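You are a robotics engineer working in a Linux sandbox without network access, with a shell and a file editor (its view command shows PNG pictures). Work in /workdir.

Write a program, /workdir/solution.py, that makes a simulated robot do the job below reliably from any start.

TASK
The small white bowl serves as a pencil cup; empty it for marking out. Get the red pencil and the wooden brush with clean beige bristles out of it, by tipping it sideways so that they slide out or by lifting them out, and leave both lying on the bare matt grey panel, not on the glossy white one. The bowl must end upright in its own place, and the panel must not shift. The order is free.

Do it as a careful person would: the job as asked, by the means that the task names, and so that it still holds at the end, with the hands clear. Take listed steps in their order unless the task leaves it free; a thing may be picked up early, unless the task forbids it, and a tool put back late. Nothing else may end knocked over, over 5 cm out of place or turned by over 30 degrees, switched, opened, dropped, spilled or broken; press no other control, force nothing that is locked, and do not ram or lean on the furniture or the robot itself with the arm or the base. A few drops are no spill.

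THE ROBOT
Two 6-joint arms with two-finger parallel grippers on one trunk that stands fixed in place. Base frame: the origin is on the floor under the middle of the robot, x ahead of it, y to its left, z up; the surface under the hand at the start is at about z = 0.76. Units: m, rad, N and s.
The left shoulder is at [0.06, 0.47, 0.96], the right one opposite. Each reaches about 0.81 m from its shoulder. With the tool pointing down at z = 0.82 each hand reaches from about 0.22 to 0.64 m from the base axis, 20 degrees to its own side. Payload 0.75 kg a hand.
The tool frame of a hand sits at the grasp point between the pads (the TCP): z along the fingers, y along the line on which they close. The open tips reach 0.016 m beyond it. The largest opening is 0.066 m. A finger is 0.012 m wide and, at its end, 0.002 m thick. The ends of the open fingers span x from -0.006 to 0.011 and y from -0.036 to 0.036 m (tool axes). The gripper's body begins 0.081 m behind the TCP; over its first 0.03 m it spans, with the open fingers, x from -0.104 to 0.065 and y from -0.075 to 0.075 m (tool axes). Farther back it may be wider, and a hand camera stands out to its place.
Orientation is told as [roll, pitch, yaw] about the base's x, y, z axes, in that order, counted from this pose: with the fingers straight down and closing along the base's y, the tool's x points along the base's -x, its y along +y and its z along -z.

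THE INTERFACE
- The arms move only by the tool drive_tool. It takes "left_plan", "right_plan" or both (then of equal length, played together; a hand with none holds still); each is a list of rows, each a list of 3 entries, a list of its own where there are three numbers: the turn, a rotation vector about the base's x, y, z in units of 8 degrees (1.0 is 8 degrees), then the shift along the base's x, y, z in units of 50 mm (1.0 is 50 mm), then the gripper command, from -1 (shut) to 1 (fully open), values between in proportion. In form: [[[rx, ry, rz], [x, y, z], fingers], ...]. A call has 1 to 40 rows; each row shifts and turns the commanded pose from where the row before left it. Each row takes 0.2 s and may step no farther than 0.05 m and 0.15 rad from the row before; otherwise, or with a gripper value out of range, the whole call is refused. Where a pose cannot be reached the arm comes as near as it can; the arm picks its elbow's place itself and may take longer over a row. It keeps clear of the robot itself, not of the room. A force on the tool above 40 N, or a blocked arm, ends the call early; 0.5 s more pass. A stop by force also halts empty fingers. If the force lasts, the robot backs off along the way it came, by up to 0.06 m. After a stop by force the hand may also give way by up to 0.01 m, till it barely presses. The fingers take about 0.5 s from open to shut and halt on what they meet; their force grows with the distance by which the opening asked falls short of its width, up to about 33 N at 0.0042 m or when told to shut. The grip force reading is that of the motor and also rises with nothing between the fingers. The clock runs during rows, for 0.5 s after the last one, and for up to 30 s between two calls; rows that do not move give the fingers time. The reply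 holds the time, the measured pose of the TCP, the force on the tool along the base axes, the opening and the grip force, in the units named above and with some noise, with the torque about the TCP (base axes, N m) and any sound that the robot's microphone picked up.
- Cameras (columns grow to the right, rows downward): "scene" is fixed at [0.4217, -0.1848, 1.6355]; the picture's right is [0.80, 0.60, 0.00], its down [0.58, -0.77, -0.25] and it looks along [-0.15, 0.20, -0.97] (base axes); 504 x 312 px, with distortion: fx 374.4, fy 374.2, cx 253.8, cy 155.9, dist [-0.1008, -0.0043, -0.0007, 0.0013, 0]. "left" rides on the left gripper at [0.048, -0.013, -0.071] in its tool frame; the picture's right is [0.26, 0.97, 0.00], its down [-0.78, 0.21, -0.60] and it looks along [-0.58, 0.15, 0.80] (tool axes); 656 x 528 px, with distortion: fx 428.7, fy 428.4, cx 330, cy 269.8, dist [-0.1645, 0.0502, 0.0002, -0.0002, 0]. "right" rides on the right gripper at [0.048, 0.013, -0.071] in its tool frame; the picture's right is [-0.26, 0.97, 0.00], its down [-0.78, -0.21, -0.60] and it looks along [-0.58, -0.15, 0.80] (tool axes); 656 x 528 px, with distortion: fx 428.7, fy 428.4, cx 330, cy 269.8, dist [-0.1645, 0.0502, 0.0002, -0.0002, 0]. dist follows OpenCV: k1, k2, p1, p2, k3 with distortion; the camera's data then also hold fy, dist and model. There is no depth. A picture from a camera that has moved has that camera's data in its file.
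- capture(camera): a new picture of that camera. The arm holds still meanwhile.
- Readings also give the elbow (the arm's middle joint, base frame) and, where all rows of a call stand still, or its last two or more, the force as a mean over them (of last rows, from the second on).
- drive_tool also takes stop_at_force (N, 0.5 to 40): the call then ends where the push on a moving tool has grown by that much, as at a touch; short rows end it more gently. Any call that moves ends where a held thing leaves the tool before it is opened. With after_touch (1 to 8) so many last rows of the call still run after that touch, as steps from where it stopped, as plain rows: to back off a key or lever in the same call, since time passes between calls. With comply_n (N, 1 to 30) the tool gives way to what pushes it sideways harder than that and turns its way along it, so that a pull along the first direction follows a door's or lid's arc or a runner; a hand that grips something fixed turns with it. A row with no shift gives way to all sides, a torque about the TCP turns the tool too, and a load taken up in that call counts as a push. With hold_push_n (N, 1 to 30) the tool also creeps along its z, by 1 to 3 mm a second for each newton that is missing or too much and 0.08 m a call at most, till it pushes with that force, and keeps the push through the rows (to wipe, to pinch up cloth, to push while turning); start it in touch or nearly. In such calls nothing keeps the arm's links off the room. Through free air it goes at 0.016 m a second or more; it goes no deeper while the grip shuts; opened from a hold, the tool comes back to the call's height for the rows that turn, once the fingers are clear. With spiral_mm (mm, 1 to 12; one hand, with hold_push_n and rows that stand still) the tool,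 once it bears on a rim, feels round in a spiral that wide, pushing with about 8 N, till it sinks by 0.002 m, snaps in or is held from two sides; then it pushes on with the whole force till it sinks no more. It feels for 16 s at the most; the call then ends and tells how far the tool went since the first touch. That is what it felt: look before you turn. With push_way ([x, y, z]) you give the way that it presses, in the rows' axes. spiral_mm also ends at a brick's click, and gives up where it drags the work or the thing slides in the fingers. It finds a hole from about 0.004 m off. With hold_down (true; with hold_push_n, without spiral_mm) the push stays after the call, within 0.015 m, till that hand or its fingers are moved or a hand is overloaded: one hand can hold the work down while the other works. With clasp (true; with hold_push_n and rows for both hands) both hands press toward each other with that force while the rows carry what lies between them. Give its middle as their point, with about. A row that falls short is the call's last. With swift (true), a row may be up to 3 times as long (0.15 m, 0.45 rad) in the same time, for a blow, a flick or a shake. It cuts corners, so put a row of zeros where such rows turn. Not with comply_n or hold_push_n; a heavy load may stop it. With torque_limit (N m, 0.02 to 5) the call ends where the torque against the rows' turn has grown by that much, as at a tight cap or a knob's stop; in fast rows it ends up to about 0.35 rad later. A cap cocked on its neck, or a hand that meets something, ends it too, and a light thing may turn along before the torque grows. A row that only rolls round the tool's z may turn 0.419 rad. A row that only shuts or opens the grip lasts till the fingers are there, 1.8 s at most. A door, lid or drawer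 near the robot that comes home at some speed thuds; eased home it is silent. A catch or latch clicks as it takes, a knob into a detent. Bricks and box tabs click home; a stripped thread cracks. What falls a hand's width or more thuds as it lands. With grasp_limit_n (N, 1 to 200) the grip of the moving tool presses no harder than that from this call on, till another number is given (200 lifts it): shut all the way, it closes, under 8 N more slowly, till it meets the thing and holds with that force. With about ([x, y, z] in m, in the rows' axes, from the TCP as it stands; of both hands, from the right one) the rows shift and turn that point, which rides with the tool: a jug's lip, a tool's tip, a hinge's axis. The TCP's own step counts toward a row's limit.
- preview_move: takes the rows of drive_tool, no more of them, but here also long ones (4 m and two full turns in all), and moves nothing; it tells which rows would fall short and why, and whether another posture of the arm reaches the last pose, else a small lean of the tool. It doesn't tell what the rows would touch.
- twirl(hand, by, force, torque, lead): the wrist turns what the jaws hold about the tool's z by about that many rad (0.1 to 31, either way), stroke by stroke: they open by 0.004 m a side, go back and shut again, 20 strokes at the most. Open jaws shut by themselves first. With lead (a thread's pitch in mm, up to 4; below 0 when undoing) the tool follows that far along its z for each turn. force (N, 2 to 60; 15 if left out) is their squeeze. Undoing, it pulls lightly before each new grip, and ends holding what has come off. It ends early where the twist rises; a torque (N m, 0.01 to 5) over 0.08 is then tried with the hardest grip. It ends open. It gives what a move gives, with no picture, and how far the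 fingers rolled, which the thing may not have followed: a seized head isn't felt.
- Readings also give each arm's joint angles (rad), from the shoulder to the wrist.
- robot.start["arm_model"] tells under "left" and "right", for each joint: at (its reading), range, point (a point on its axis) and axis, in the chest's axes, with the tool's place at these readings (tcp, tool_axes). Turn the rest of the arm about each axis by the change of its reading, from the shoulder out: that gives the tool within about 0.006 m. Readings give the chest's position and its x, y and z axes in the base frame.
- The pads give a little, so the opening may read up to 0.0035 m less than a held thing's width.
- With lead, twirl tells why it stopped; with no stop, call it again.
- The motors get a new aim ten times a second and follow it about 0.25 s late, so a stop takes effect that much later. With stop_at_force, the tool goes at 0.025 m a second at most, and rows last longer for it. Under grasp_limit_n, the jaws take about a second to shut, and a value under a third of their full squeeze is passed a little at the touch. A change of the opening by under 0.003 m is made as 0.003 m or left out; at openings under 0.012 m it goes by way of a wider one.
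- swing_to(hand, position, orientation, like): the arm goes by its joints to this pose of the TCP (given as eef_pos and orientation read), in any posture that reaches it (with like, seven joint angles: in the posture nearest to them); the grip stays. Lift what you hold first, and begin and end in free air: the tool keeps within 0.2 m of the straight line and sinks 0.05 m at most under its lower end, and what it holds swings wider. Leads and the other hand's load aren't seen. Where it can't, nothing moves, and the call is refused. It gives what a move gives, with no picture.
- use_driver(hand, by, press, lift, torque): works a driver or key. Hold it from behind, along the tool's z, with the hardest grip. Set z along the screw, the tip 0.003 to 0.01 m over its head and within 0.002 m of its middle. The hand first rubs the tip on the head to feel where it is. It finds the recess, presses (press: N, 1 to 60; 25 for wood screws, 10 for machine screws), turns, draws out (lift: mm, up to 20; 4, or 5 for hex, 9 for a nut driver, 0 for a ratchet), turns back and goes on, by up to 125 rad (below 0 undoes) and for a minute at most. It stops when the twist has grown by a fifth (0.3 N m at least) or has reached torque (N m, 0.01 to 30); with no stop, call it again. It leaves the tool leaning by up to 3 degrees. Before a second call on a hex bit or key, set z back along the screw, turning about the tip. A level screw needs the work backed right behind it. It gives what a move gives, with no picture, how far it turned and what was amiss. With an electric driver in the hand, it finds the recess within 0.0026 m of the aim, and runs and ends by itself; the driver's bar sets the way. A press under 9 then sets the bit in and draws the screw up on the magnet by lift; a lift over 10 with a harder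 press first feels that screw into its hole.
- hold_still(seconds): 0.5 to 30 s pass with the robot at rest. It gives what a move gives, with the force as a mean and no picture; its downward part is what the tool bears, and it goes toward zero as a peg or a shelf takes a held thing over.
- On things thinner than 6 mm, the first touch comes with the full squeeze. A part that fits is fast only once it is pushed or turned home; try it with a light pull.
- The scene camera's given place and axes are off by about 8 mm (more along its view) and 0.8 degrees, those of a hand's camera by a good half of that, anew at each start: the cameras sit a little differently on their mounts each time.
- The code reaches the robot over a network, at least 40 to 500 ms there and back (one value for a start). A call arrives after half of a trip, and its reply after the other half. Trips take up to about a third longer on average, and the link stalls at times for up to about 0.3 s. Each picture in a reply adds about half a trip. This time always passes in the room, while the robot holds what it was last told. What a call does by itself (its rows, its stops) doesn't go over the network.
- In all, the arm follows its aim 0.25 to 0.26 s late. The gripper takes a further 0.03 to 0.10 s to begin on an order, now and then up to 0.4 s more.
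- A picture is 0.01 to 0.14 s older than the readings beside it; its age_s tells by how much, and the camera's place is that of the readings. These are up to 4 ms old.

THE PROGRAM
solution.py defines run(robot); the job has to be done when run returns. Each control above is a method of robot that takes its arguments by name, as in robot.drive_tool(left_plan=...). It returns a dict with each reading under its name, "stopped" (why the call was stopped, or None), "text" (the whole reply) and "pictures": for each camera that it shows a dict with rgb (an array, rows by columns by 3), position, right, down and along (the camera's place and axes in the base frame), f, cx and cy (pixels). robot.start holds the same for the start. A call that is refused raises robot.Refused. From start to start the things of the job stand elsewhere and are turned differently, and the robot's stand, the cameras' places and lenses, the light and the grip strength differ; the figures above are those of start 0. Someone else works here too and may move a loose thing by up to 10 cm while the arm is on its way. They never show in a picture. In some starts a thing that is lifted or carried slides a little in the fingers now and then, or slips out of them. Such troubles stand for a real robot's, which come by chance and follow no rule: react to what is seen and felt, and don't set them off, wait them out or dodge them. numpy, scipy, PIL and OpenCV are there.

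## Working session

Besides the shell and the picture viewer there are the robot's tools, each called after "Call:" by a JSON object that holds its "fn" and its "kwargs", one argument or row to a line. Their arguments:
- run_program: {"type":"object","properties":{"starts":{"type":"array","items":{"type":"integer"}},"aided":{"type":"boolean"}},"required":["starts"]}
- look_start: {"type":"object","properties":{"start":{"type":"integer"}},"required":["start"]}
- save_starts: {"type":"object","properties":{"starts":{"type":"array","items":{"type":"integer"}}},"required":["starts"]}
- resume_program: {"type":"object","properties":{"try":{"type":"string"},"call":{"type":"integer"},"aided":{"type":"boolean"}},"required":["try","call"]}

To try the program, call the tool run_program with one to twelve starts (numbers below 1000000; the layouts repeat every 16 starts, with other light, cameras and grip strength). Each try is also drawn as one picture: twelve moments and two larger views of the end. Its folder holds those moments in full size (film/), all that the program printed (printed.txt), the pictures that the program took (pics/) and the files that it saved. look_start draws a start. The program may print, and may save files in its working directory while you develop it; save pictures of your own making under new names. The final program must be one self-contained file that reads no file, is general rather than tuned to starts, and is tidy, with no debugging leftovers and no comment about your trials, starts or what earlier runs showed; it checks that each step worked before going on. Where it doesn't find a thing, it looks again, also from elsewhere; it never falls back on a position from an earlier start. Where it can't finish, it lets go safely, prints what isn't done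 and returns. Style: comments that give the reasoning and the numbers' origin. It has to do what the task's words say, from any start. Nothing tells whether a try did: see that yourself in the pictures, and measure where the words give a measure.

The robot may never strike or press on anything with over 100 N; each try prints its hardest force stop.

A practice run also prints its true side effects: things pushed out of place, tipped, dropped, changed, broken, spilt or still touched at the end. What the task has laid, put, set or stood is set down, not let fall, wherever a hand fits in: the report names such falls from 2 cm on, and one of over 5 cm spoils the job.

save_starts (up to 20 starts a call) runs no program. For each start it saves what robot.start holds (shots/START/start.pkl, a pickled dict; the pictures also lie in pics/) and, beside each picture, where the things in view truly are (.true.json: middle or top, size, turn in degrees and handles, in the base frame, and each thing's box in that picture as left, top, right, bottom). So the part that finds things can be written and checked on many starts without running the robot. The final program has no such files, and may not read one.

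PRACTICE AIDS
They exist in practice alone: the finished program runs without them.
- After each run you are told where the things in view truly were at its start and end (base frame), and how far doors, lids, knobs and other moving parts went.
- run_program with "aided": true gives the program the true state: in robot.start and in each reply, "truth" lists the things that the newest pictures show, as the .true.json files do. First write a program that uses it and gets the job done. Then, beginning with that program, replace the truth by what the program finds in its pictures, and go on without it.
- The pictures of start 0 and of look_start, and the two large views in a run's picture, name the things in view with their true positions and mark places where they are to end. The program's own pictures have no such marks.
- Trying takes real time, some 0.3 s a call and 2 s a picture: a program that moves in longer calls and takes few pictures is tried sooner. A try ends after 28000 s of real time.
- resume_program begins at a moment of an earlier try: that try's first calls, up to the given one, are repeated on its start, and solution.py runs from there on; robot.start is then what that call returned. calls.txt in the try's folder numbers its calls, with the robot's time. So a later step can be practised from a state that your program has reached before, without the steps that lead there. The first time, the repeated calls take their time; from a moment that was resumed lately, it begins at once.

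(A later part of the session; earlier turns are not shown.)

Call:
{"fn": "run_program", "kwargs": {
  "starts": [304,305,306,307,308,309,310,311,312,313,314,315],
  "aided": false
}}

```text
start 304: the program ran to its end; ended at 168 s after 98 calls; force stops 0; side effects: none; picture: runs/054_start304/film.png
truly, at the start (base frame, m): pencil middle [0.435, 0.149, 0.81], turned -90.0 degrees; bare panel top [0.348, -0.121, 0.768], turned -72.0 degrees; paint brush middle [0.46, 0.149, 0.809], turned -93.0 degrees; small bowl middle [0.45, 0.11, 0.786], turned -90.0 degrees; bare panel middle [0.348, -0.121, 0.764], turned -70.0 degrees; unpainted slat middle [0.58, 0.35, 0.764], turned -89.0 degrees; unpainted slat middle [0.586, 0.398, 0.764], turned -90.0 degrees; unpainted slat middle [0.58, 0.446, 0.764], turned -87.0 degrees; painted board middle [0.655, -0.064, 0.764], turned -91.0 degrees; red-tipped slat middle [0.677, -0.132, 0.772], turned -92.0 degrees; red-streaked slat middle [0.682, -0.072, 0.772], turned -92.0 degrees; blue-dabbed slat middle [0.681, -0.105, 0.772], turned -91.0 degrees; pink-and-green slat middle [0.682, -0.039, 0.772], turned -90.0 degrees; red-blotched slat middle [0.682, -0.009, 0.772], turned -88.0 degrees; unpainted slat middle [0.58, 0.542, 0.764], turned -91.0 degrees; paper sheet middle [0.65, -0.25, 0.76], its own corners [[0.501, -0.145, 0.76], [0.501, -0.355, 0.761], [0.798, -0.355, 0.761], [0.798, -0.145, 0.76]], 100% lying open
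truly, at the end (base frame, m): pencil middle [0.339, -0.132, 0.772], turned 165.0 degrees; bare panel top [0.348, -0.121, 0.768], turned -72.0 degrees; paint brush middle [0.344, -0.094, 0.772], turned -15.0 degrees; veined round pebble middle [0.491, -0.54, 0.767], turned 66.0 degrees; small long pebble middle [0.5, -0.528, 0.766], turned -166.0 degrees; round pebble middle [0.5, -0.556, 0.769], turned -29.0 degrees; chipped pebble middle [0.506, -0.54, 0.768], turned 111.0 degrees; small veined angular pebble middle [0.515, -0.53, 0.767], turned 22.0 degrees; speckled round pebble middle [0.499, -0.573, 0.767], turned -142.0 degrees; small veined round pebble middle [0.499, -0.587, 0.767], turned -80.0 degrees; large angular pebble middle [0.529, -0.541, 0.771], turned -136.0 degrees; veined angular pebble middle [0.518, -0.564, 0.767], turned 40.0 degrees; speckled long pebble middle [0.512, -0.579, 0.766], turned 34.0 degrees; speckled round pebble middle [0.5, -0.605, 0.767], turned 147.0 degrees; speckled round pebble middle [0.515, -0.594, 0.77], turned -163.0 degrees; round pebble middle [0.495, -0.624, 0.77], turned 125.0 degrees
The pencil lies on the grey panel.
The brush lies on the grey panel.

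start 305: the program ran to its end; ended at 94 s after 63 calls; force stops 0; side effects: none; picture: runs/054_start305/film.png
truly, at the start (base frame, m): pencil middle [0.435, 0.049, 0.81], turned -90.0 degrees; bare panel top [0.393, -0.197, 0.768], turned 155.0 degrees; paint brush middle [0.46, 0.049, 0.809], turned -93.0 degrees; bare panel middle [0.393, -0.197, 0.764], turned 157.0 degrees; small bowl middle [0.45, 0.01, 0.786], turned -90.0 degrees; painted board middle [0.655, -0.164, 0.764], turned -91.0 degrees; red-tipped slat middle [0.677, -0.232, 0.772], turned -92.0 degrees; blue-dabbed slat middle [0.681, -0.205, 0.772], turned -91.0 degrees; red-streaked slat middle [0.682, -0.172, 0.772], turned -92.0 degrees; pink-and-green slat middle [0.682, -0.139, 0.772], turned -90.0 degrees; red-blotched slat middle [0.682, -0.109, 0.772], turned -88.0 degrees; paper sheet middle [0.65, -0.35, 0.76], its own corners [[0.501, -0.245, 0.76], [0.501, -0.455, 0.761], [0.798, -0.455, 0.761], [0.798, -0.245, 0.76]], 100% lying open; glued panel middle [0.657, -0.343, 0.764], turned -88.0 degrees; unpainted slat middle [0.58, 0.25, 0.764], turned -89.0 degrees; unpainted slat middle [0.586, 0.298, 0.764], turned -90.0 degrees; glue brush middle [0.54, -0.513, 0.764], turned 38.0 degrees
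truly, at the end (base frame, m): pencil middle [0.37, -0.186, 0.772], turned -138.0 degrees; bare panel top [0.393, -0.197, 0.768], turned 155.0 degrees; paint brush middle [0.417, -0.2, 0.772], turned -137.0 degrees; glue brush middle [0.54, -0.513, 0.764], turned 38.0 degrees; veined round pebble middle [0.491, -0.64, 0.767], turned 66.0 degrees; chipped pebble middle [0.506, -0.64, 0.768], turned 111.0 degrees; small veined angular pebble middle [0.515, -0.63, 0.767], turned 22.0 degrees; round pebble middle [0.5, -0.656, 0.769], turned -29.0 degrees; unpainted slat middle [0.58, 0.442, 0.764], turned -91.0 degrees; large angular pebble middle [0.529, -0.641, 0.771], turned -136.0 degrees; speckled round pebble middle [0.499, -0.673, 0.767], turned -142.0 degrees; unpainted slat middle [0.586, 0.394, 0.764], turned -90.0 degrees; veined angular pebble middle [0.518, -0.664, 0.767], turned 40.0 degrees; bare panel middle [0.393, -0.197, 0.764], turned 157.0 degrees; long pebble middle [0.552, -0.63, 0.767], turned 14.0 degrees; speckled long pebble middle [0.512, -0.679, 0.766], turned 34.0 degrees
The pencil lies on the grey panel.
The brush lies on the grey panel.

start 306: the program ran to its end; ended at 104 s after 63 calls; force stops 0; side effects: none; picture: runs/054_start306/film.png
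truly, at the start (base frame, m): pencil middle [0.485, 0.049, 0.81], turned -90.0 degrees; bare panel top [0.465, -0.208, 0.768], turned -109.0 degrees; paint brush middle [0.51, 0.049, 0.809], turned -93.0 degrees; bare panel middle [0.465, -0.208, 0.764], turned -107.0 degrees; small bowl middle [0.5, 0.01, 0.786], turned -90.0 degrees; unpainted slat middle [0.63, 0.25, 0.764], turned -89.0 degrees; painted board middle [0.705, -0.164, 0.764], turned -91.0 degrees; red-streaked slat middle [0.732, -0.172, 0.772], turned -92.0 degrees; red-tipped slat middle [0.727, -0.232, 0.772], turned -92.0 degrees; blue-dabbed slat middle [0.731, -0.205, 0.772], turned -91.0 degrees; pink-and-green slat middle [0.732, -0.139, 0.772], turned -90.0 degrees; red-blotched slat middle [0.732, -0.109, 0.772], turned -88.0 degrees; unpainted slat middle [0.636, 0.298, 0.764], turned -90.0 degrees; paper sheet middle [0.7, -0.35, 0.76], its own corners [[0.551, -0.245, 0.76], [0.551, -0.455, 0.761], [0.848, -0.455, 0.761], [0.848, -0.245, 0.76]], 100% lying open; glued panel middle [0.707, -0.343, 0.764], turned -88.0 degrees; unpainted slat middle [0.63, 0.346, 0.764], turned -87.0 degrees
truly, at the end (base frame, m): pencil middle [0.471, -0.188, 0.772], turned -178.0 degrees; bare panel top [0.465, -0.208, 0.768], turned -109.0 degrees; paint brush middle [0.463, -0.24, 0.772], turned -179.0 degrees; glue brush middle [0.59, -0.513, 0.764], turned 38.0 degrees; bare panel middle [0.465, -0.208, 0.764], turned -107.0 degrees; chipped pebble middle [0.556, -0.64, 0.768], turned 111.0 degrees; small veined angular pebble middle [0.565, -0.63, 0.767], turned 22.0 degrees; round pebble middle [0.55, -0.656, 0.769], turned -29.0 degrees; unpainted slat middle [0.63, 0.442, 0.764],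 turned -91.0 degrees; large angular pebble middle [0.579, -0.641, 0.771], turned -136.0 degrees; veined angular pebble middle [0.568, -0.664, 0.767], turned 40.0 degrees; unpainted slat middle [0.636, 0.394, 0.764], turned -90.0 degrees; unpainted slat middle [0.63, 0.346, 0.764], turned -87.0 degrees; long pebble middle [0.602, -0.63, 0.767], turned 14.0 degrees; angular pebble middle [0.587, -0.665, 0.769], turned -60.0 degrees; angular pebble middle [0.596, -0.65, 0.768], turned 112.0 degrees
The pencil lies on the grey panel.
The brush lies on the grey panel.

start 307: the program ran to its end; ended at 119 s after 63 calls; force stops 0; side effects: none; picture: runs/054_start307/film.png
truly, at the start (base frame, m): pencil middle [0.435, 0.049, 0.81], turned -90.0 degrees; bare panel top [0.321, -0.201, 0.768], turned -102.0 degrees; paint brush middle [0.46, 0.049, 0.809], turned -93.0 degrees; bare panel middle [0.321, -0.201, 0.764], turned -100.0 degrees; small bowl middle [0.45, 0.01, 0.786], turned -90.0 degrees; painted board middle [0.655, -0.164, 0.764], turned -91.0 degrees; red-tipped slat middle [0.677, -0.232, 0.772], turned -92.0 degrees; unpainted slat middle [0.58, 0.25, 0.764], turned -89.0 degrees; blue-dabbed slat middle [0.681, -0.205, 0.772], turned -91.0 degrees; red-streaked slat middle [0.682, -0.172, 0.772], turned -92.0 degrees; pink-and-green slat middle [0.682, -0.139, 0.772], turned -90.0 degrees; paper sheet middle [0.65, -0.35, 0.76], its own corners [[0.501, -0.245, 0.76], [0.501, -0.455, 0.761], [0.798, -0.455, 0.761], [0.798, -0.245, 0.76]], 100% lying open; glued panel middle [0.657, -0.343, 0.764], turned -88.0 degrees; red-blotched slat middle [0.682, -0.109, 0.772], turned -88.0 degrees; unpainted slat middle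 [0.586, 0.298, 0.764], turned -90.0 degrees; glue brush middle [0.54, -0.513, 0.764], turned 38.0 degrees
truly, at the end (base frame, m): pencil middle [0.314, -0.235, 0.772], turned -170.0 degrees; bare panel top [0.321, -0.201, 0.768], turned -102.0 degrees; paint brush middle [0.33, -0.182, 0.772], turned -168.0 degrees; glue brush middle [0.54, -0.513, 0.764], turned 38.0 degrees; veined round pebble middle [0.491, -0.64, 0.767], turned 66.0 degrees; chipped pebble middle [0.506, -0.64, 0.768], turned 111.0 degrees; small veined angular pebble middle [0.515, -0.63, 0.767], turned 22.0 degrees; round pebble middle [0.5, -0.656, 0.769], turned -29.0 degrees; unpainted slat middle [0.58, 0.442, 0.764], turned -91.0 degrees; bare panel middle [0.321, -0.201, 0.764], turned -100.0 degrees; large angular pebble middle [0.529, -0.641, 0.771], turned -136.0 degrees; unpainted slat middle [0.586, 0.394, 0.764], turned -90.0 degrees; veined angular pebble middle [0.518, -0.664, 0.767], turned 40.0 degrees; long pebble middle [0.552, -0.63, 0.767], turned 14.0 degrees; unpainted slat middle [0.58, 0.346, 0.764], turned -87.0 degrees; angular pebble middle [0.546, -0.65, 0.768], turned 112.0 degrees
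The pencil lies on the grey panel.
The brush lies on the grey panel.

start 308: the program ran to its end; ended at 207 s after 124 calls; force stops 0; side effects: none; picture: runs/054_start308/film.png
truly, at the start (base frame, m): pencil middle [0.485, 0.199, 0.81], turned -90.0 degrees; bare panel top [0.437, -0.152, 0.768], turned -147.0 degrees; paint brush middle [0.51, 0.199, 0.809], turned -93.0 degrees; small bowl middle [0.5, 0.16, 0.786], turned -90.0 degrees; bare panel middle [0.437, -0.152, 0.764], turned -145.0 degrees; unpainted slat middle [0.63, 0.4, 0.764], turned -89.0 degrees; painted board middle [0.705, -0.014, 0.764], turned -91.0 degrees; unpainted slat middle [0.636, 0.448, 0.764], turned -90.0 degrees; red-tipped slat middle [0.727, -0.082, 0.772], turned -92.0 degrees; blue-dabbed slat middle [0.731, -0.055, 0.772], turned -91.0 degrees; red-streaked slat middle [0.732, -0.022, 0.772], turned -92.0 degrees; paper sheet middle [0.7, -0.2, 0.76], its own corners [[0.552, -0.095, 0.76], [0.552, -0.305, 0.761], [0.849, -0.305, 0.761], [0.849, -0.095, 0.76]], 100% lying open; pink-and-green slat middle [0.732, 0.012, 0.772], turned -90.0 degrees; glued panel middle [0.707, -0.193, 0.764], turned -88.0 degrees; red-blotched slat middle [0.732, 0.041, 0.772], turned -88.0 degrees; glue brush middle [0.59, -0.363, 0.764], turned 38.0 degrees
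truly, at the end (base frame, m): pencil middle [0.412, -0.169, 0.772], turned -74.0 degrees; bare panel top [0.437, -0.152, 0.768], turned -147.0 degrees; paint brush middle [0.454, -0.135, 0.772], turned -74.0 degrees; round pebble middle [0.55, -0.506, 0.769], turned -29.0 degrees; small long pebble middle [0.55, -0.478, 0.766], turned -166.0 degrees; speckled round pebble middle [0.55, -0.523, 0.767], turned -142.0 degrees; chipped pebble middle [0.556, -0.49, 0.768], turned 111.0 degrees; small veined round pebble middle [0.549, -0.537, 0.767], turned -80.0 degrees; speckled round pebble middle [0.55, -0.555, 0.767], turned 147.0 degrees; round pebble middle [0.545, -0.574, 0.77], turned 125.0 degrees; small veined angular pebble middle [0.565, -0.48, 0.767], turned 22.0 degrees; speckled long pebble middle [0.562, -0.529, 0.766], turned 34.0 degrees; veined angular pebble middle [0.569, -0.514, 0.767], turned 40.0 degrees; speckled round pebble middle [0.565, -0.544, 0.77], turned -163.0 degrees; speckled round pebble middle [0.547, -0.596, 0.768], turned -159.0 degrees; large angular pebble middle [0.579, -0.491, 0.771], turned -136.0 degrees
The pencil lies on the grey panel.
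The brush lies on the grey panel.

start 309: the program ran to its end; ended at 229 s after 140 calls; force stops 0; side effects: none; picture: runs/054_start309/film.png
truly, at the start (base frame, m): pencil middle [0.485, 0.199, 0.81], turned -90.0 degrees; bare panel top [0.419, -0.128, 0.768], turned -111.0 degrees; paint brush middle [0.51, 0.199, 0.809], turned -93.0 degrees; small bowl middle [0.5, 0.16, 0.786], turned -90.0 degrees; bare panel middle [0.419, -0.128, 0.764], turned -109.0 degrees; unpainted slat middle [0.63, 0.4, 0.764], turned -89.0 degrees; unpainted slat middle [0.636, 0.448, 0.764], turned -90.0 degrees; unpainted slat middle [0.63, 0.496, 0.764], turned -87.0 degrees; unpainted slat middle [0.636, 0.544, 0.764], turned -90.0 degrees; red-blotched slat middle [0.732, 0.041, 0.772], turned -88.0 degrees; unpainted slat middle [0.63, 0.592, 0.764], turned -91.0 degrees; lid middle [0.83, 0.3, 0.806], turned -90.0 degrees; lid middle [0.83, 0.21, 0.806], turned -90.0 degrees; pink-and-green slat middle [0.732, 0.012, 0.772], turned -90.0 degrees; painted board middle [0.705, -0.014, 0.764], turned -91.0 degrees; glue brush middle [0.59, -0.363, 0.764], turned 38.0 degrees
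truly, at the end (base frame, m): pencil middle [0.405, -0.153, 0.772], turned 139.0 degrees; bare panel top [0.419, -0.128, 0.768], turned -112.0 degrees; paint brush middle [0.432, -0.099, 0.772], turned -39.0 degrees; round pebble middle [0.55, -0.506, 0.769], turned -29.0 degrees; speckled round pebble middle [0.55, -0.523, 0.767], turned -142.0 degrees; chipped pebble middle [0.556, -0.49, 0.768], turned 111.0 degrees; small veined round pebble middle [0.549, -0.537, 0.767], turned -80.0 degrees; speckled round pebble middle [0.55, -0.555, 0.767], turned 147.0 degrees; small veined angular pebble middle [0.565, -0.48, 0.767], turned 22.0 degrees; round pebble middle [0.545, -0.574, 0.77], turned 125.0 degrees; speckled long pebble middle [0.562, -0.529, 0.766], turned 34.0 degrees; veined angular pebble middle [0.569, -0.514, 0.767], turned 40.0 degrees; speckled round pebble middle [0.565, -0.544, 0.77], turned -163.0 degrees; large angular pebble middle [0.579, -0.491, 0.771], turned -136.0 degrees; speckled round pebble middle [0.547, -0.596, 0.768], turned -159.0 degrees; round pebble middle [0.565, -0.565, 0.768], turned -149.0 degrees
Setback: the pencil is no longer under the hand
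The pencil lies on the grey panel.
The brush lies on the grey panel.

start 310: the program ran to its end; ended at 108 s after 63 calls; force stops 0; side effects: none; picture: runs/054_start310/film.png
truly, at the start (base frame, m): pencil middle [0.435, 0.099, 0.81], turned -90.0 degrees; bare panel top [0.362, -0.15, 0.768], turned -98.0 degrees; paint brush middle [0.46, 0.099, 0.809], turned -93.0 degrees; bare panel middle [0.362, -0.15, 0.764], turned -96.0 degrees; small bowl middle [0.45, 0.06, 0.786], turned -90.0 degrees; painted board middle [0.655, -0.114, 0.764], turned -91.0 degrees; red-tipped slat middle [0.677, -0.182, 0.772], turned -92.0 degrees; blue-dabbed slat middle [0.681, -0.155, 0.772], turned -91.0 degrees; paper sheet middle [0.65, -0.3, 0.76], its own corners [[0.501, -0.195, 0.76], [0.501, -0.405, 0.761], [0.798, -0.405, 0.761], [0.798, -0.195, 0.76]], 100% lying open; glued panel middle [0.657, -0.293, 0.764], turned -88.0 degrees; red-streaked slat middle [0.682, -0.122, 0.772], turned -92.0 degrees; pink-and-green slat middle [0.682, -0.089, 0.772], turned -90.0 degrees; red-blotched slat middle [0.682, -0.059, 0.772], turned -88.0 degrees; glue brush middle [0.54, -0.463, 0.764], turned 38.0 degrees; unpainted slat middle [0.58, 0.3, 0.764], turned -89.0 degrees; unpainted slat middle [0.586, 0.348, 0.764], turned -90.0 degrees
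truly, at the end (base frame, m): pencil middle [0.358, -0.12, 0.772], turned -164.0 degrees; bare panel top [0.362, -0.15, 0.768], turned -98.0 degrees; paint brush middle [0.357, -0.167, 0.772], turned -164.0 degrees; veined round pebble middle [0.491, -0.59, 0.767], turned 66.0 degrees; chipped pebble middle [0.506, -0.59, 0.768], turned 111.0 degrees; round pebble middle [0.5, -0.606, 0.769], turned -29.0 degrees; small veined angular pebble middle [0.515, -0.58, 0.767], turned 22.0 degrees; speckled round pebble middle [0.499, -0.623, 0.767], turned -142.0 degrees; glue brush middle [0.54, -0.463, 0.764], turned 38.0 degrees; large angular pebble middle [0.529, -0.591, 0.771], turned -136.0 degrees; small veined round pebble middle [0.499, -0.637, 0.767], turned -80.0 degrees; veined angular pebble middle [0.518, -0.614, 0.767], turned 40.0 degrees; speckled long pebble middle [0.512, -0.629, 0.766], turned 34.0 degrees; speckled round pebble middle [0.5, -0.655, 0.767], turned 147.0 degrees; speckled round pebble middle [0.515, -0.644, 0.77], turned -163.0 degrees; long pebble middle [0.552, -0.58, 0.767], turned 14.0 degrees
The pencil lies on the grey panel.
The brush lies on the grey panel.

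start 311: the program ran to its end; ended at 99 s after 65 calls; force stops 0; side effects: none; picture: runs/054_start311/film.png
truly, at the start (base frame, m): pencil middle [0.435, 0.099, 0.81], turned -90.0 degrees; bare panel top [0.321, -0.14, 0.768], turned 166.0 degrees; paint brush middle [0.46, 0.099, 0.809], turned -93.0 degrees; bare panel middle [0.321, -0.14, 0.764], turned 168.0 degrees; unpainted slat middle [0.58, 0.3, 0.764], turned -89.0 degrees; unpainted slat middle [0.586, 0.348, 0.764], turned -90.0 degrees; unpainted slat middle [0.58, 0.396, 0.764], turned -87.0 degrees; small bowl middle [0.45, 0.06, 0.786], turned -90.0 degrees; unpainted slat middle [0.586, 0.444, 0.764], turned -90.0 degrees; unpainted slat middle [0.58, 0.492, 0.764], turned -91.0 degrees; painted board middle [0.655, -0.114, 0.764], turned -91.0 degrees; red-tipped slat middle [0.677, -0.182, 0.772], turned -92.0 degrees; blue-dabbed slat middle [0.681, -0.155, 0.772], turned -91.0 degrees; red-streaked slat middle [0.682, -0.122, 0.772], turned -92.0 degrees; lid middle [0.78, 0.2, 0.806], turned -90.0 degrees; pink-and-green slat middle [0.682, -0.088, 0.772], turned -90.0 degrees
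truly, at the end (base frame, m): pencil middle [0.336, -0.145, 0.772], turned -82.0 degrees; bare panel top [0.321, -0.14, 0.768], turned 166.0 degrees; paint brush middle [0.291, -0.134, 0.772], turned -83.0 degrees; veined round pebble middle [0.491, -0.59, 0.767], turned 66.0 degrees; chipped pebble middle [0.506, -0.59, 0.768], turned 111.0 degrees; round pebble middle [0.5, -0.606, 0.769], turned -29.0 degrees; small veined angular pebble middle [0.515, -0.58, 0.767], turned 22.0 degrees; glue brush middle [0.54, -0.463, 0.764], turned 38.0 degrees; speckled round pebble middle [0.5, -0.623, 0.767], turned -142.0 degrees; large angular pebble middle [0.529, -0.591, 0.771], turned -136.0 degrees; veined angular pebble middle [0.519, -0.614, 0.767], turned 40.0 degrees; small veined round pebble middle [0.499, -0.637, 0.767], turned -80.0 degrees; speckled long pebble middle [0.512, -0.629, 0.766], turned 34.0 degrees; long pebble middle [0.552, -0.58, 0.767], turned 14.0 degrees; speckled round pebble middle [0.515, -0.644, 0.77], turned -163.0 degrees; angular pebble middle [0.537, -0.615, 0.769], turned -60.0 degrees
The pencil lies on the grey panel.
The brush lies on the grey panel.

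start 312: the program ran to its end; ended at 103 s after 63 calls; force stops 0; side effects: none; picture: runs/054_start312/film.png
truly, at the start (base frame, m): pencil middle [0.435, 0.149, 0.81], turned -90.0 degrees; bare panel top [0.352, -0.099, 0.768], turned 150.0 degrees; paint brush middle [0.46, 0.149, 0.809], turned -93.0 degrees; small bowl middle [0.45, 0.11, 0.786], turned -90.0 degrees; bare panel middle [0.352, -0.099, 0.764], turned 152.0 degrees; unpainted slat middle [0.58, 0.35, 0.764], turned -89.0 degrees; unpainted slat middle [0.586, 0.398, 0.764], turned -90.0 degrees; unpainted slat middle [0.58, 0.446, 0.764], turned -87.0 degrees; unpainted slat middle [0.586, 0.494, 0.764], turned -90.0 degrees; lid middle [0.78, 0.25, 0.806], turned -90.0 degrees; lid middle [0.78, 0.16, 0.806], turned -90.0 degrees; painted board middle [0.655, -0.064, 0.764], turned -91.0 degrees; red-blotched slat middle [0.682, -0.009, 0.772], turned -88.0 degrees; unpainted slat middle [0.58, 0.542, 0.764], turned -91.0 degrees; black paint pot middle [0.78, 0.25, 0.784], turned -90.0 degrees; red-tipped slat middle [0.677, -0.132, 0.772], turned -92.0 degrees
truly, at the end (base frame, m): pencil middle [0.362, -0.104, 0.772], turned -97.0 degrees; bare panel top [0.352, -0.099, 0.768], turned 150.0 degrees; paint brush middle [0.318, -0.081, 0.772], turned -109.0 degrees; veined round pebble middle [0.491, -0.54, 0.767], turned 66.0 degrees; small long pebble middle [0.5, -0.528, 0.766], turned -166.0 degrees; round pebble middle [0.5, -0.556, 0.769], turned -29.0 degrees; chipped pebble middle [0.506, -0.54, 0.768], turned 111.0 degrees; small veined angular pebble middle [0.515, -0.53, 0.767], turned 22.0 degrees; speckled round pebble middle [0.499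, -0.573, 0.767], turned -142.0 degrees; small veined round pebble middle [0.499, -0.587, 0.767], turned -80.0 degrees; large angular pebble middle [0.529, -0.541, 0.771], turned -136.0 degrees; veined angular pebble middle [0.518, -0.564, 0.767], turned 40.0 degrees; speckled long pebble middle [0.512, -0.579, 0.766], turned 34.0 degrees; speckled round pebble middle [0.5, -0.605, 0.767], turned 147.0 degrees; speckled round pebble middle [0.515, -0.594, 0.77], turned -163.0 degrees; round pebble middle [0.495, -0.624, 0.77], turned 125.0 degrees
The pencil lies on the grey panel.
The brush lies on the grey panel.

start 313: the program ran to its end; ended at 117 s after 63 calls; force stops 0; side effects: none; picture: runs/054_start313/film.png
truly, at the start (base frame, m): pencil middle [0.435, 0.149, 0.81], turned -90.0 degrees; bare panel top [0.353, -0.082, 0.768], turned -1.0 degrees; paint brush middle [0.46, 0.149, 0.809], turned -93.0 degrees; bare panel middle [0.353, -0.082, 0.764], turned 1.0 degrees; small bowl middle [0.45, 0.11, 0.786], turned -90.0 degrees; painted board middle [0.655, -0.064, 0.764], turned -91.0 degrees; red-tipped slat middle [0.677, -0.132, 0.772], turned -92.0 degrees; blue-dabbed slat middle [0.681, -0.105, 0.772], turned -91.0 degrees; red-streaked slat middle [0.682, -0.072, 0.772], turned -92.0 degrees; paper sheet middle [0.65, -0.25, 0.76], its own corners [[0.502, -0.145, 0.76], [0.502, -0.355, 0.761], [0.798, -0.355, 0.761], [0.799, -0.145, 0.76]], 100% lying open; glued panel middle [0.657, -0.243, 0.764], turned -88.0 degrees; pink-and-green slat middle [0.682, -0.038, 0.772], turned -90.0 degrees; red-blotched slat middle [0.682, -0.009, 0.772], turned -88.0 degrees; unpainted slat middle [0.58, 0.35, 0.764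], turned -89.0 degrees; glue brush middle [0.54, -0.413, 0.764], turned 38.0 degrees; unpainted slat middle [0.586, 0.398, 0.764], turned -90.0 degrees
truly, at the end (base frame, m): pencil middle [0.325, -0.084, 0.772], turned -62.0 degrees; bare panel top [0.353, -0.082, 0.768], turned -1.0 degrees; paint brush middle [0.374, -0.087, 0.772], turned -67.0 degrees; veined round pebble middle [0.491, -0.54, 0.767], turned 66.0 degrees; small long pebble middle [0.5, -0.528, 0.766], turned -166.0 degrees; round pebble middle [0.5, -0.556, 0.769], turned -29.0 degrees; chipped pebble middle [0.506, -0.54, 0.768], turned 111.0 degrees; small veined angular pebble middle [0.515, -0.53, 0.767], turned 22.0 degrees; speckled round pebble middle [0.5, -0.573, 0.767], turned -142.0 degrees; small veined round pebble middle [0.499, -0.587, 0.767], turned -80.0 degrees; large angular pebble middle [0.529, -0.541, 0.771], turned -136.0 degrees; veined angular pebble middle [0.519, -0.564, 0.767], turned 40.0 degrees; speckled long pebble middle [0.512, -0.579, 0.766], turned 34.0 degrees; speckled round pebble middle [0.5, -0.605, 0.767], turned 147.0 degrees; speckled round pebble middle [0.515, -0.594, 0.77], turned -163.0 degrees; round pebble middle [0.495, -0.624, 0.77], turned 125.0 degrees
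The pencil lies on the grey panel.
The brush lies on the grey panel.

start 314: the program ran to its end; ended at 180 s after 109 calls; force stops 0; side effects: none; picture: runs/054_start314/film.png
truly, at the start (base frame, m): pencil middle [0.435, 0.099, 0.81], turned -90.0 degrees; bare panel top [0.429, -0.172, 0.768], turned -158.0 degrees; paint brush middle [0.46, 0.099, 0.809], turned -93.0 degrees; small bowl middle [0.45, 0.06, 0.786], turned -90.0 degrees; bare panel middle [0.429, -0.172, 0.764], turned -156.0 degrees; unpainted slat middle [0.58, 0.3, 0.764], turned -89.0 degrees; unpainted slat middle [0.586, 0.348, 0.764], turned -90.0 degrees; unpainted slat middle [0.58, 0.396, 0.764], turned -87.0 degrees; unpainted slat middle [0.586, 0.444, 0.764], turned -90.0 degrees; unpainted slat middle [0.58, 0.492, 0.764], turned -91.0 degrees; painted board middle [0.655, -0.114, 0.764], turned -91.0 degrees; red-blotched slat middle [0.682, -0.059, 0.772], turned -88.0 degrees; lid middle [0.78, 0.2, 0.806], turned -90.0 degrees; lid middle [0.78, 0.11, 0.806], turned -90.0 degrees; red-tipped slat middle [0.677, -0.182, 0.772], turned -92.0 degrees; blue-dabbed slat middle [0.681, -0.155, 0.772], turned -91.0 degrees
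truly, at the end (base frame, m): pencil middle [0.456, -0.168, 0.772], turned -87.0 degrees; bare panel top [0.429, -0.172, 0.768], turned -158.0 degrees; paint brush middle [0.404, -0.187, 0.772], turned 93.0 degrees; veined round pebble middle [0.491, -0.59, 0.767], turned 66.0 degrees; chipped pebble middle [0.506, -0.59, 0.768], turned 111.0 degrees; round pebble middle [0.5, -0.606, 0.769], turned -29.0 degrees; small veined angular pebble middle [0.515, -0.58, 0.767], turned 22.0 degrees; glue brush middle [0.54, -0.463, 0.764], turned 38.0 degrees; speckled round pebble middle [0.499, -0.623, 0.767], turned -142.0 degrees; large angular pebble middle [0.529, -0.591, 0.771], turned -136.0 degrees; veined angular pebble middle [0.518, -0.614, 0.767], turned 40.0 degrees; speckled long pebble middle [0.512, -0.629, 0.766], turned 34.0 degrees; long pebble middle [0.552, -0.58, 0.767], turned 14.0 degrees; speckled round pebble middle [0.515, -0.644, 0.77], turned -163.0 degrees; angular pebble middle [0.537, -0.615, 0.769], turned -60.0 degrees; angular pebble middle [0.546, -0.6, 0.768], turned 112.0 degrees
Setback: the brush has moved
The pencil lies on the grey panel.
The brush lies on the grey panel.

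start 315: the program ran to its end; ended at 99 s after 63 calls; force stops 0; side effects: none; picture: runs/054_start315/film.png
truly, at the start (base frame, m): pencil middle [0.435, 0.049, 0.81], turned -90.0 degrees; bare panel top [0.418, -0.232, 0.768], turned -72.0 degrees; paint brush middle [0.46, 0.049, 0.809], turned -93.0 degrees; small bowl middle [0.45, 0.01, 0.786], turned -90.0 degrees; bare panel middle [0.418, -0.232, 0.764], turned -70.0 degrees; unpainted slat middle [0.58, 0.25, 0.764], turned -89.0 degrees; unpainted slat middle [0.586, 0.298, 0.764], turned -90.0 degrees; painted board middle [0.655, -0.164, 0.764], turned -91.0 degrees; unpainted slat middle [0.58, 0.346, 0.764], turned -87.0 degrees; red-tipped slat middle [0.677, -0.232, 0.772], turned -92.0 degrees; blue-dabbed slat middle [0.681, -0.205, 0.772], turned -91.0 degrees; red-streaked slat middle [0.682, -0.172, 0.772], turned -92.0 degrees; pink-and-green slat middle [0.682, -0.138, 0.772], turned -90.0 degrees; paper sheet middle [0.65, -0.35, 0.76], its own corners [[0.502, -0.245, 0.76], [0.502, -0.455, 0.761], [0.798, -0.455, 0.761], [0.799, -0.245, 0.76]], 100% lying open; glued panel middle [0.657, -0.343, 0.764], turned -88.0 degrees; red-blotched slat middle [0.682, -0.109, 0.772], turned -88.0 degrees
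truly, at the end (base frame, m): pencil middle [0.424, -0.243, 0.772], turned -134.0 degrees; bare panel top [0.418, -0.232, 0.768], turned -72.0 degrees; paint brush middle [0.404, -0.196, 0.772], turned -139.0 degrees; glue brush middle [0.54, -0.513, 0.764], turned 38.0 degrees; veined round pebble middle [0.491, -0.64, 0.767], turned 66.0 degrees; chipped pebble middle [0.506, -0.64, 0.768], turned 111.0 degrees; small veined angular pebble middle [0.515, -0.63, 0.767], turned 22.0 degrees; round pebble middle [0.5, -0.656, 0.769], turned -29.0 degrees; unpainted slat middle [0.58, 0.442, 0.764], turned -91.0 degrees; bare panel middle [0.418, -0.232, 0.764], turned -70.0 degrees; large angular pebble middle [0.529, -0.641, 0.771], turned -136.0 degrees; speckled round pebble middle [0.5, -0.673, 0.767], turned -142.0 degrees; unpainted slat middle [0.586, 0.394, 0.764], turned -90.0 degrees; veined angular pebble middle [0.519, -0.664, 0.767], turned 40.0 degrees; small veined round pebble middle [0.499, -0.687, 0.767], turned -80.0 degrees; long pebble middle [0.552, -0.63, 0.767], turned 14.0 degrees
The pencil lies on the grey panel.
The brush lies on the grey panel.
```

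```bash
cd /workdir && python dev/endcheck.py view/e54.png runs/054_start*
```

```text
054_start304 bowl shift 0.4 mm radius 59.8 -> 59.9 scene pics 4
054_start305 bowl shift 0.1 mm radius 60.5 -> 60.5 scene pics 3
054_start306 bowl shift 0.8 mm radius 61.7 -> 62.0 scene pics 3
054_start307 bowl shift 0.2 mm radius 61.8 -> 61.8 scene pics 3
054_start308 bowl shift 0.5 mm radius 61.7 -> 61.7 scene pics 5
054_start309 bowl shift 0.3 mm radius 60.9 -> 60.8 scene pics 6
054_start310 bowl shift 0.1 mm radius 60.5 -> 60.9 scene pics 3
054_start311 bowl shift 0.2 mm radius 61.0 -> 61.4 scene pics 3
054_start312 bowl shift 0.5 mm radius 61.9 -> 62.0 scene pics 3
054_start313 bowl shift 0.4 mm radius 61.5 -> 62.1 scene pics 3
054_start314 bowl shift 0.2 mm radius 60.1 -> 60.0 scene pics 5
054_start315 bowl shift 0.9 mm radius 60.5 -> 61.0 scene pics 3
```

View /workdir/view/e54.png

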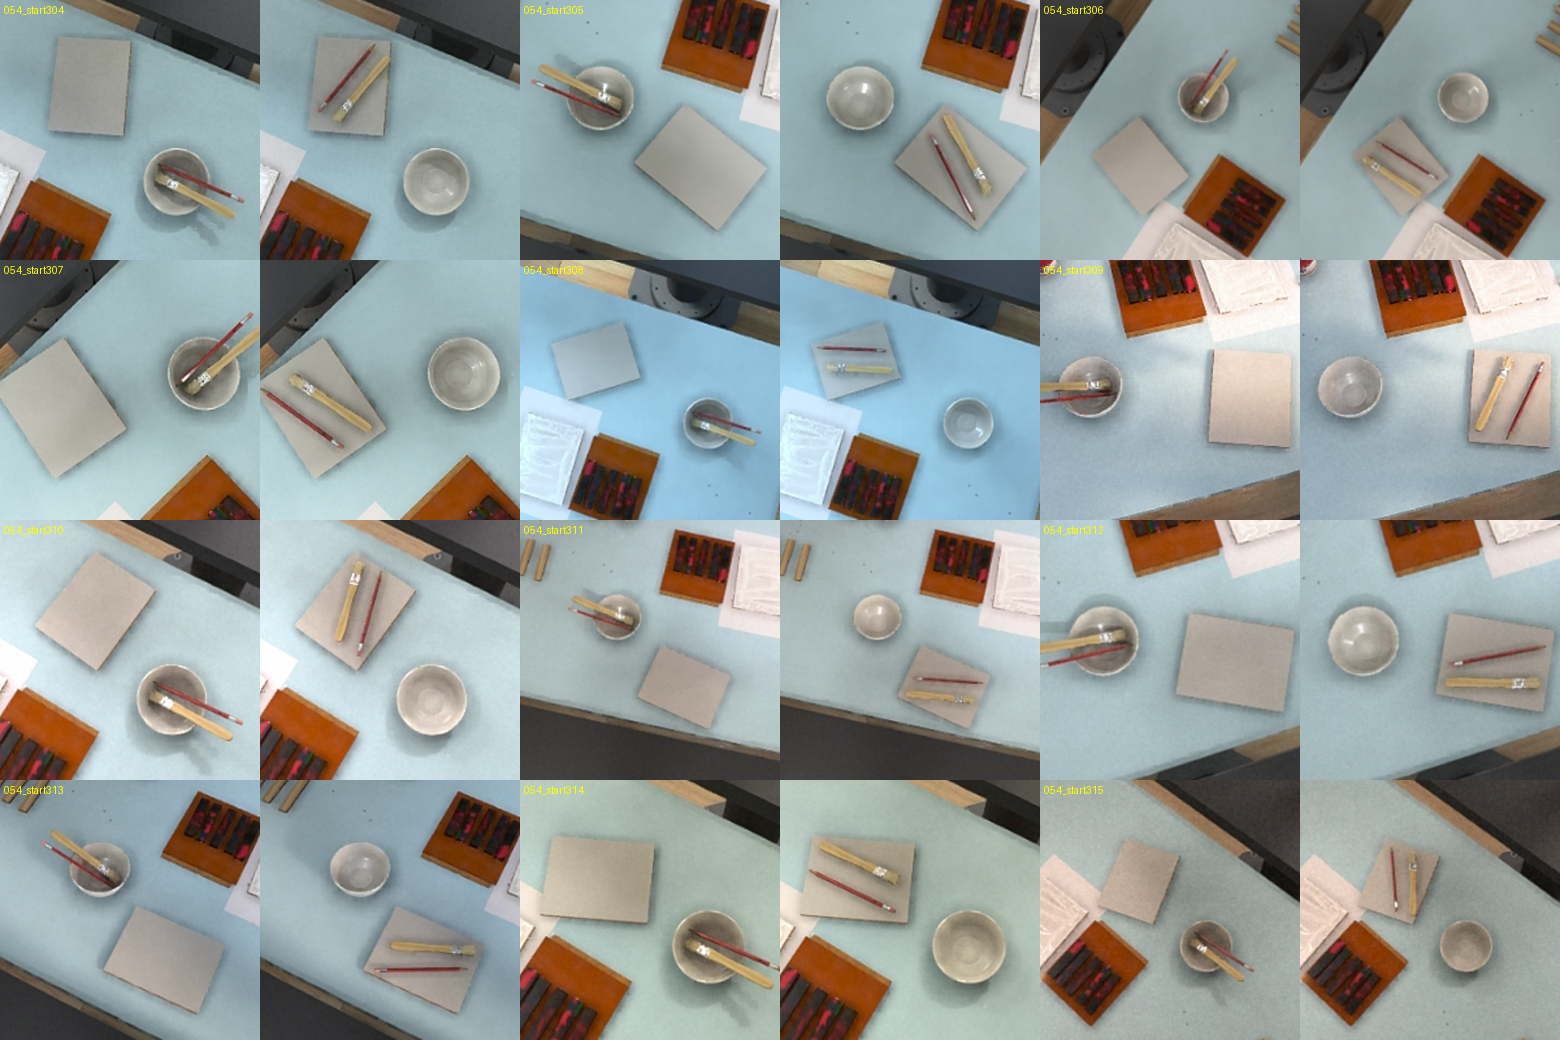

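```bash
cd /workdir && cmp solution.py dev/final_v7.py && echo same && wc solution.py
```

```text
same
 1351  9028 70127 solution.py
```

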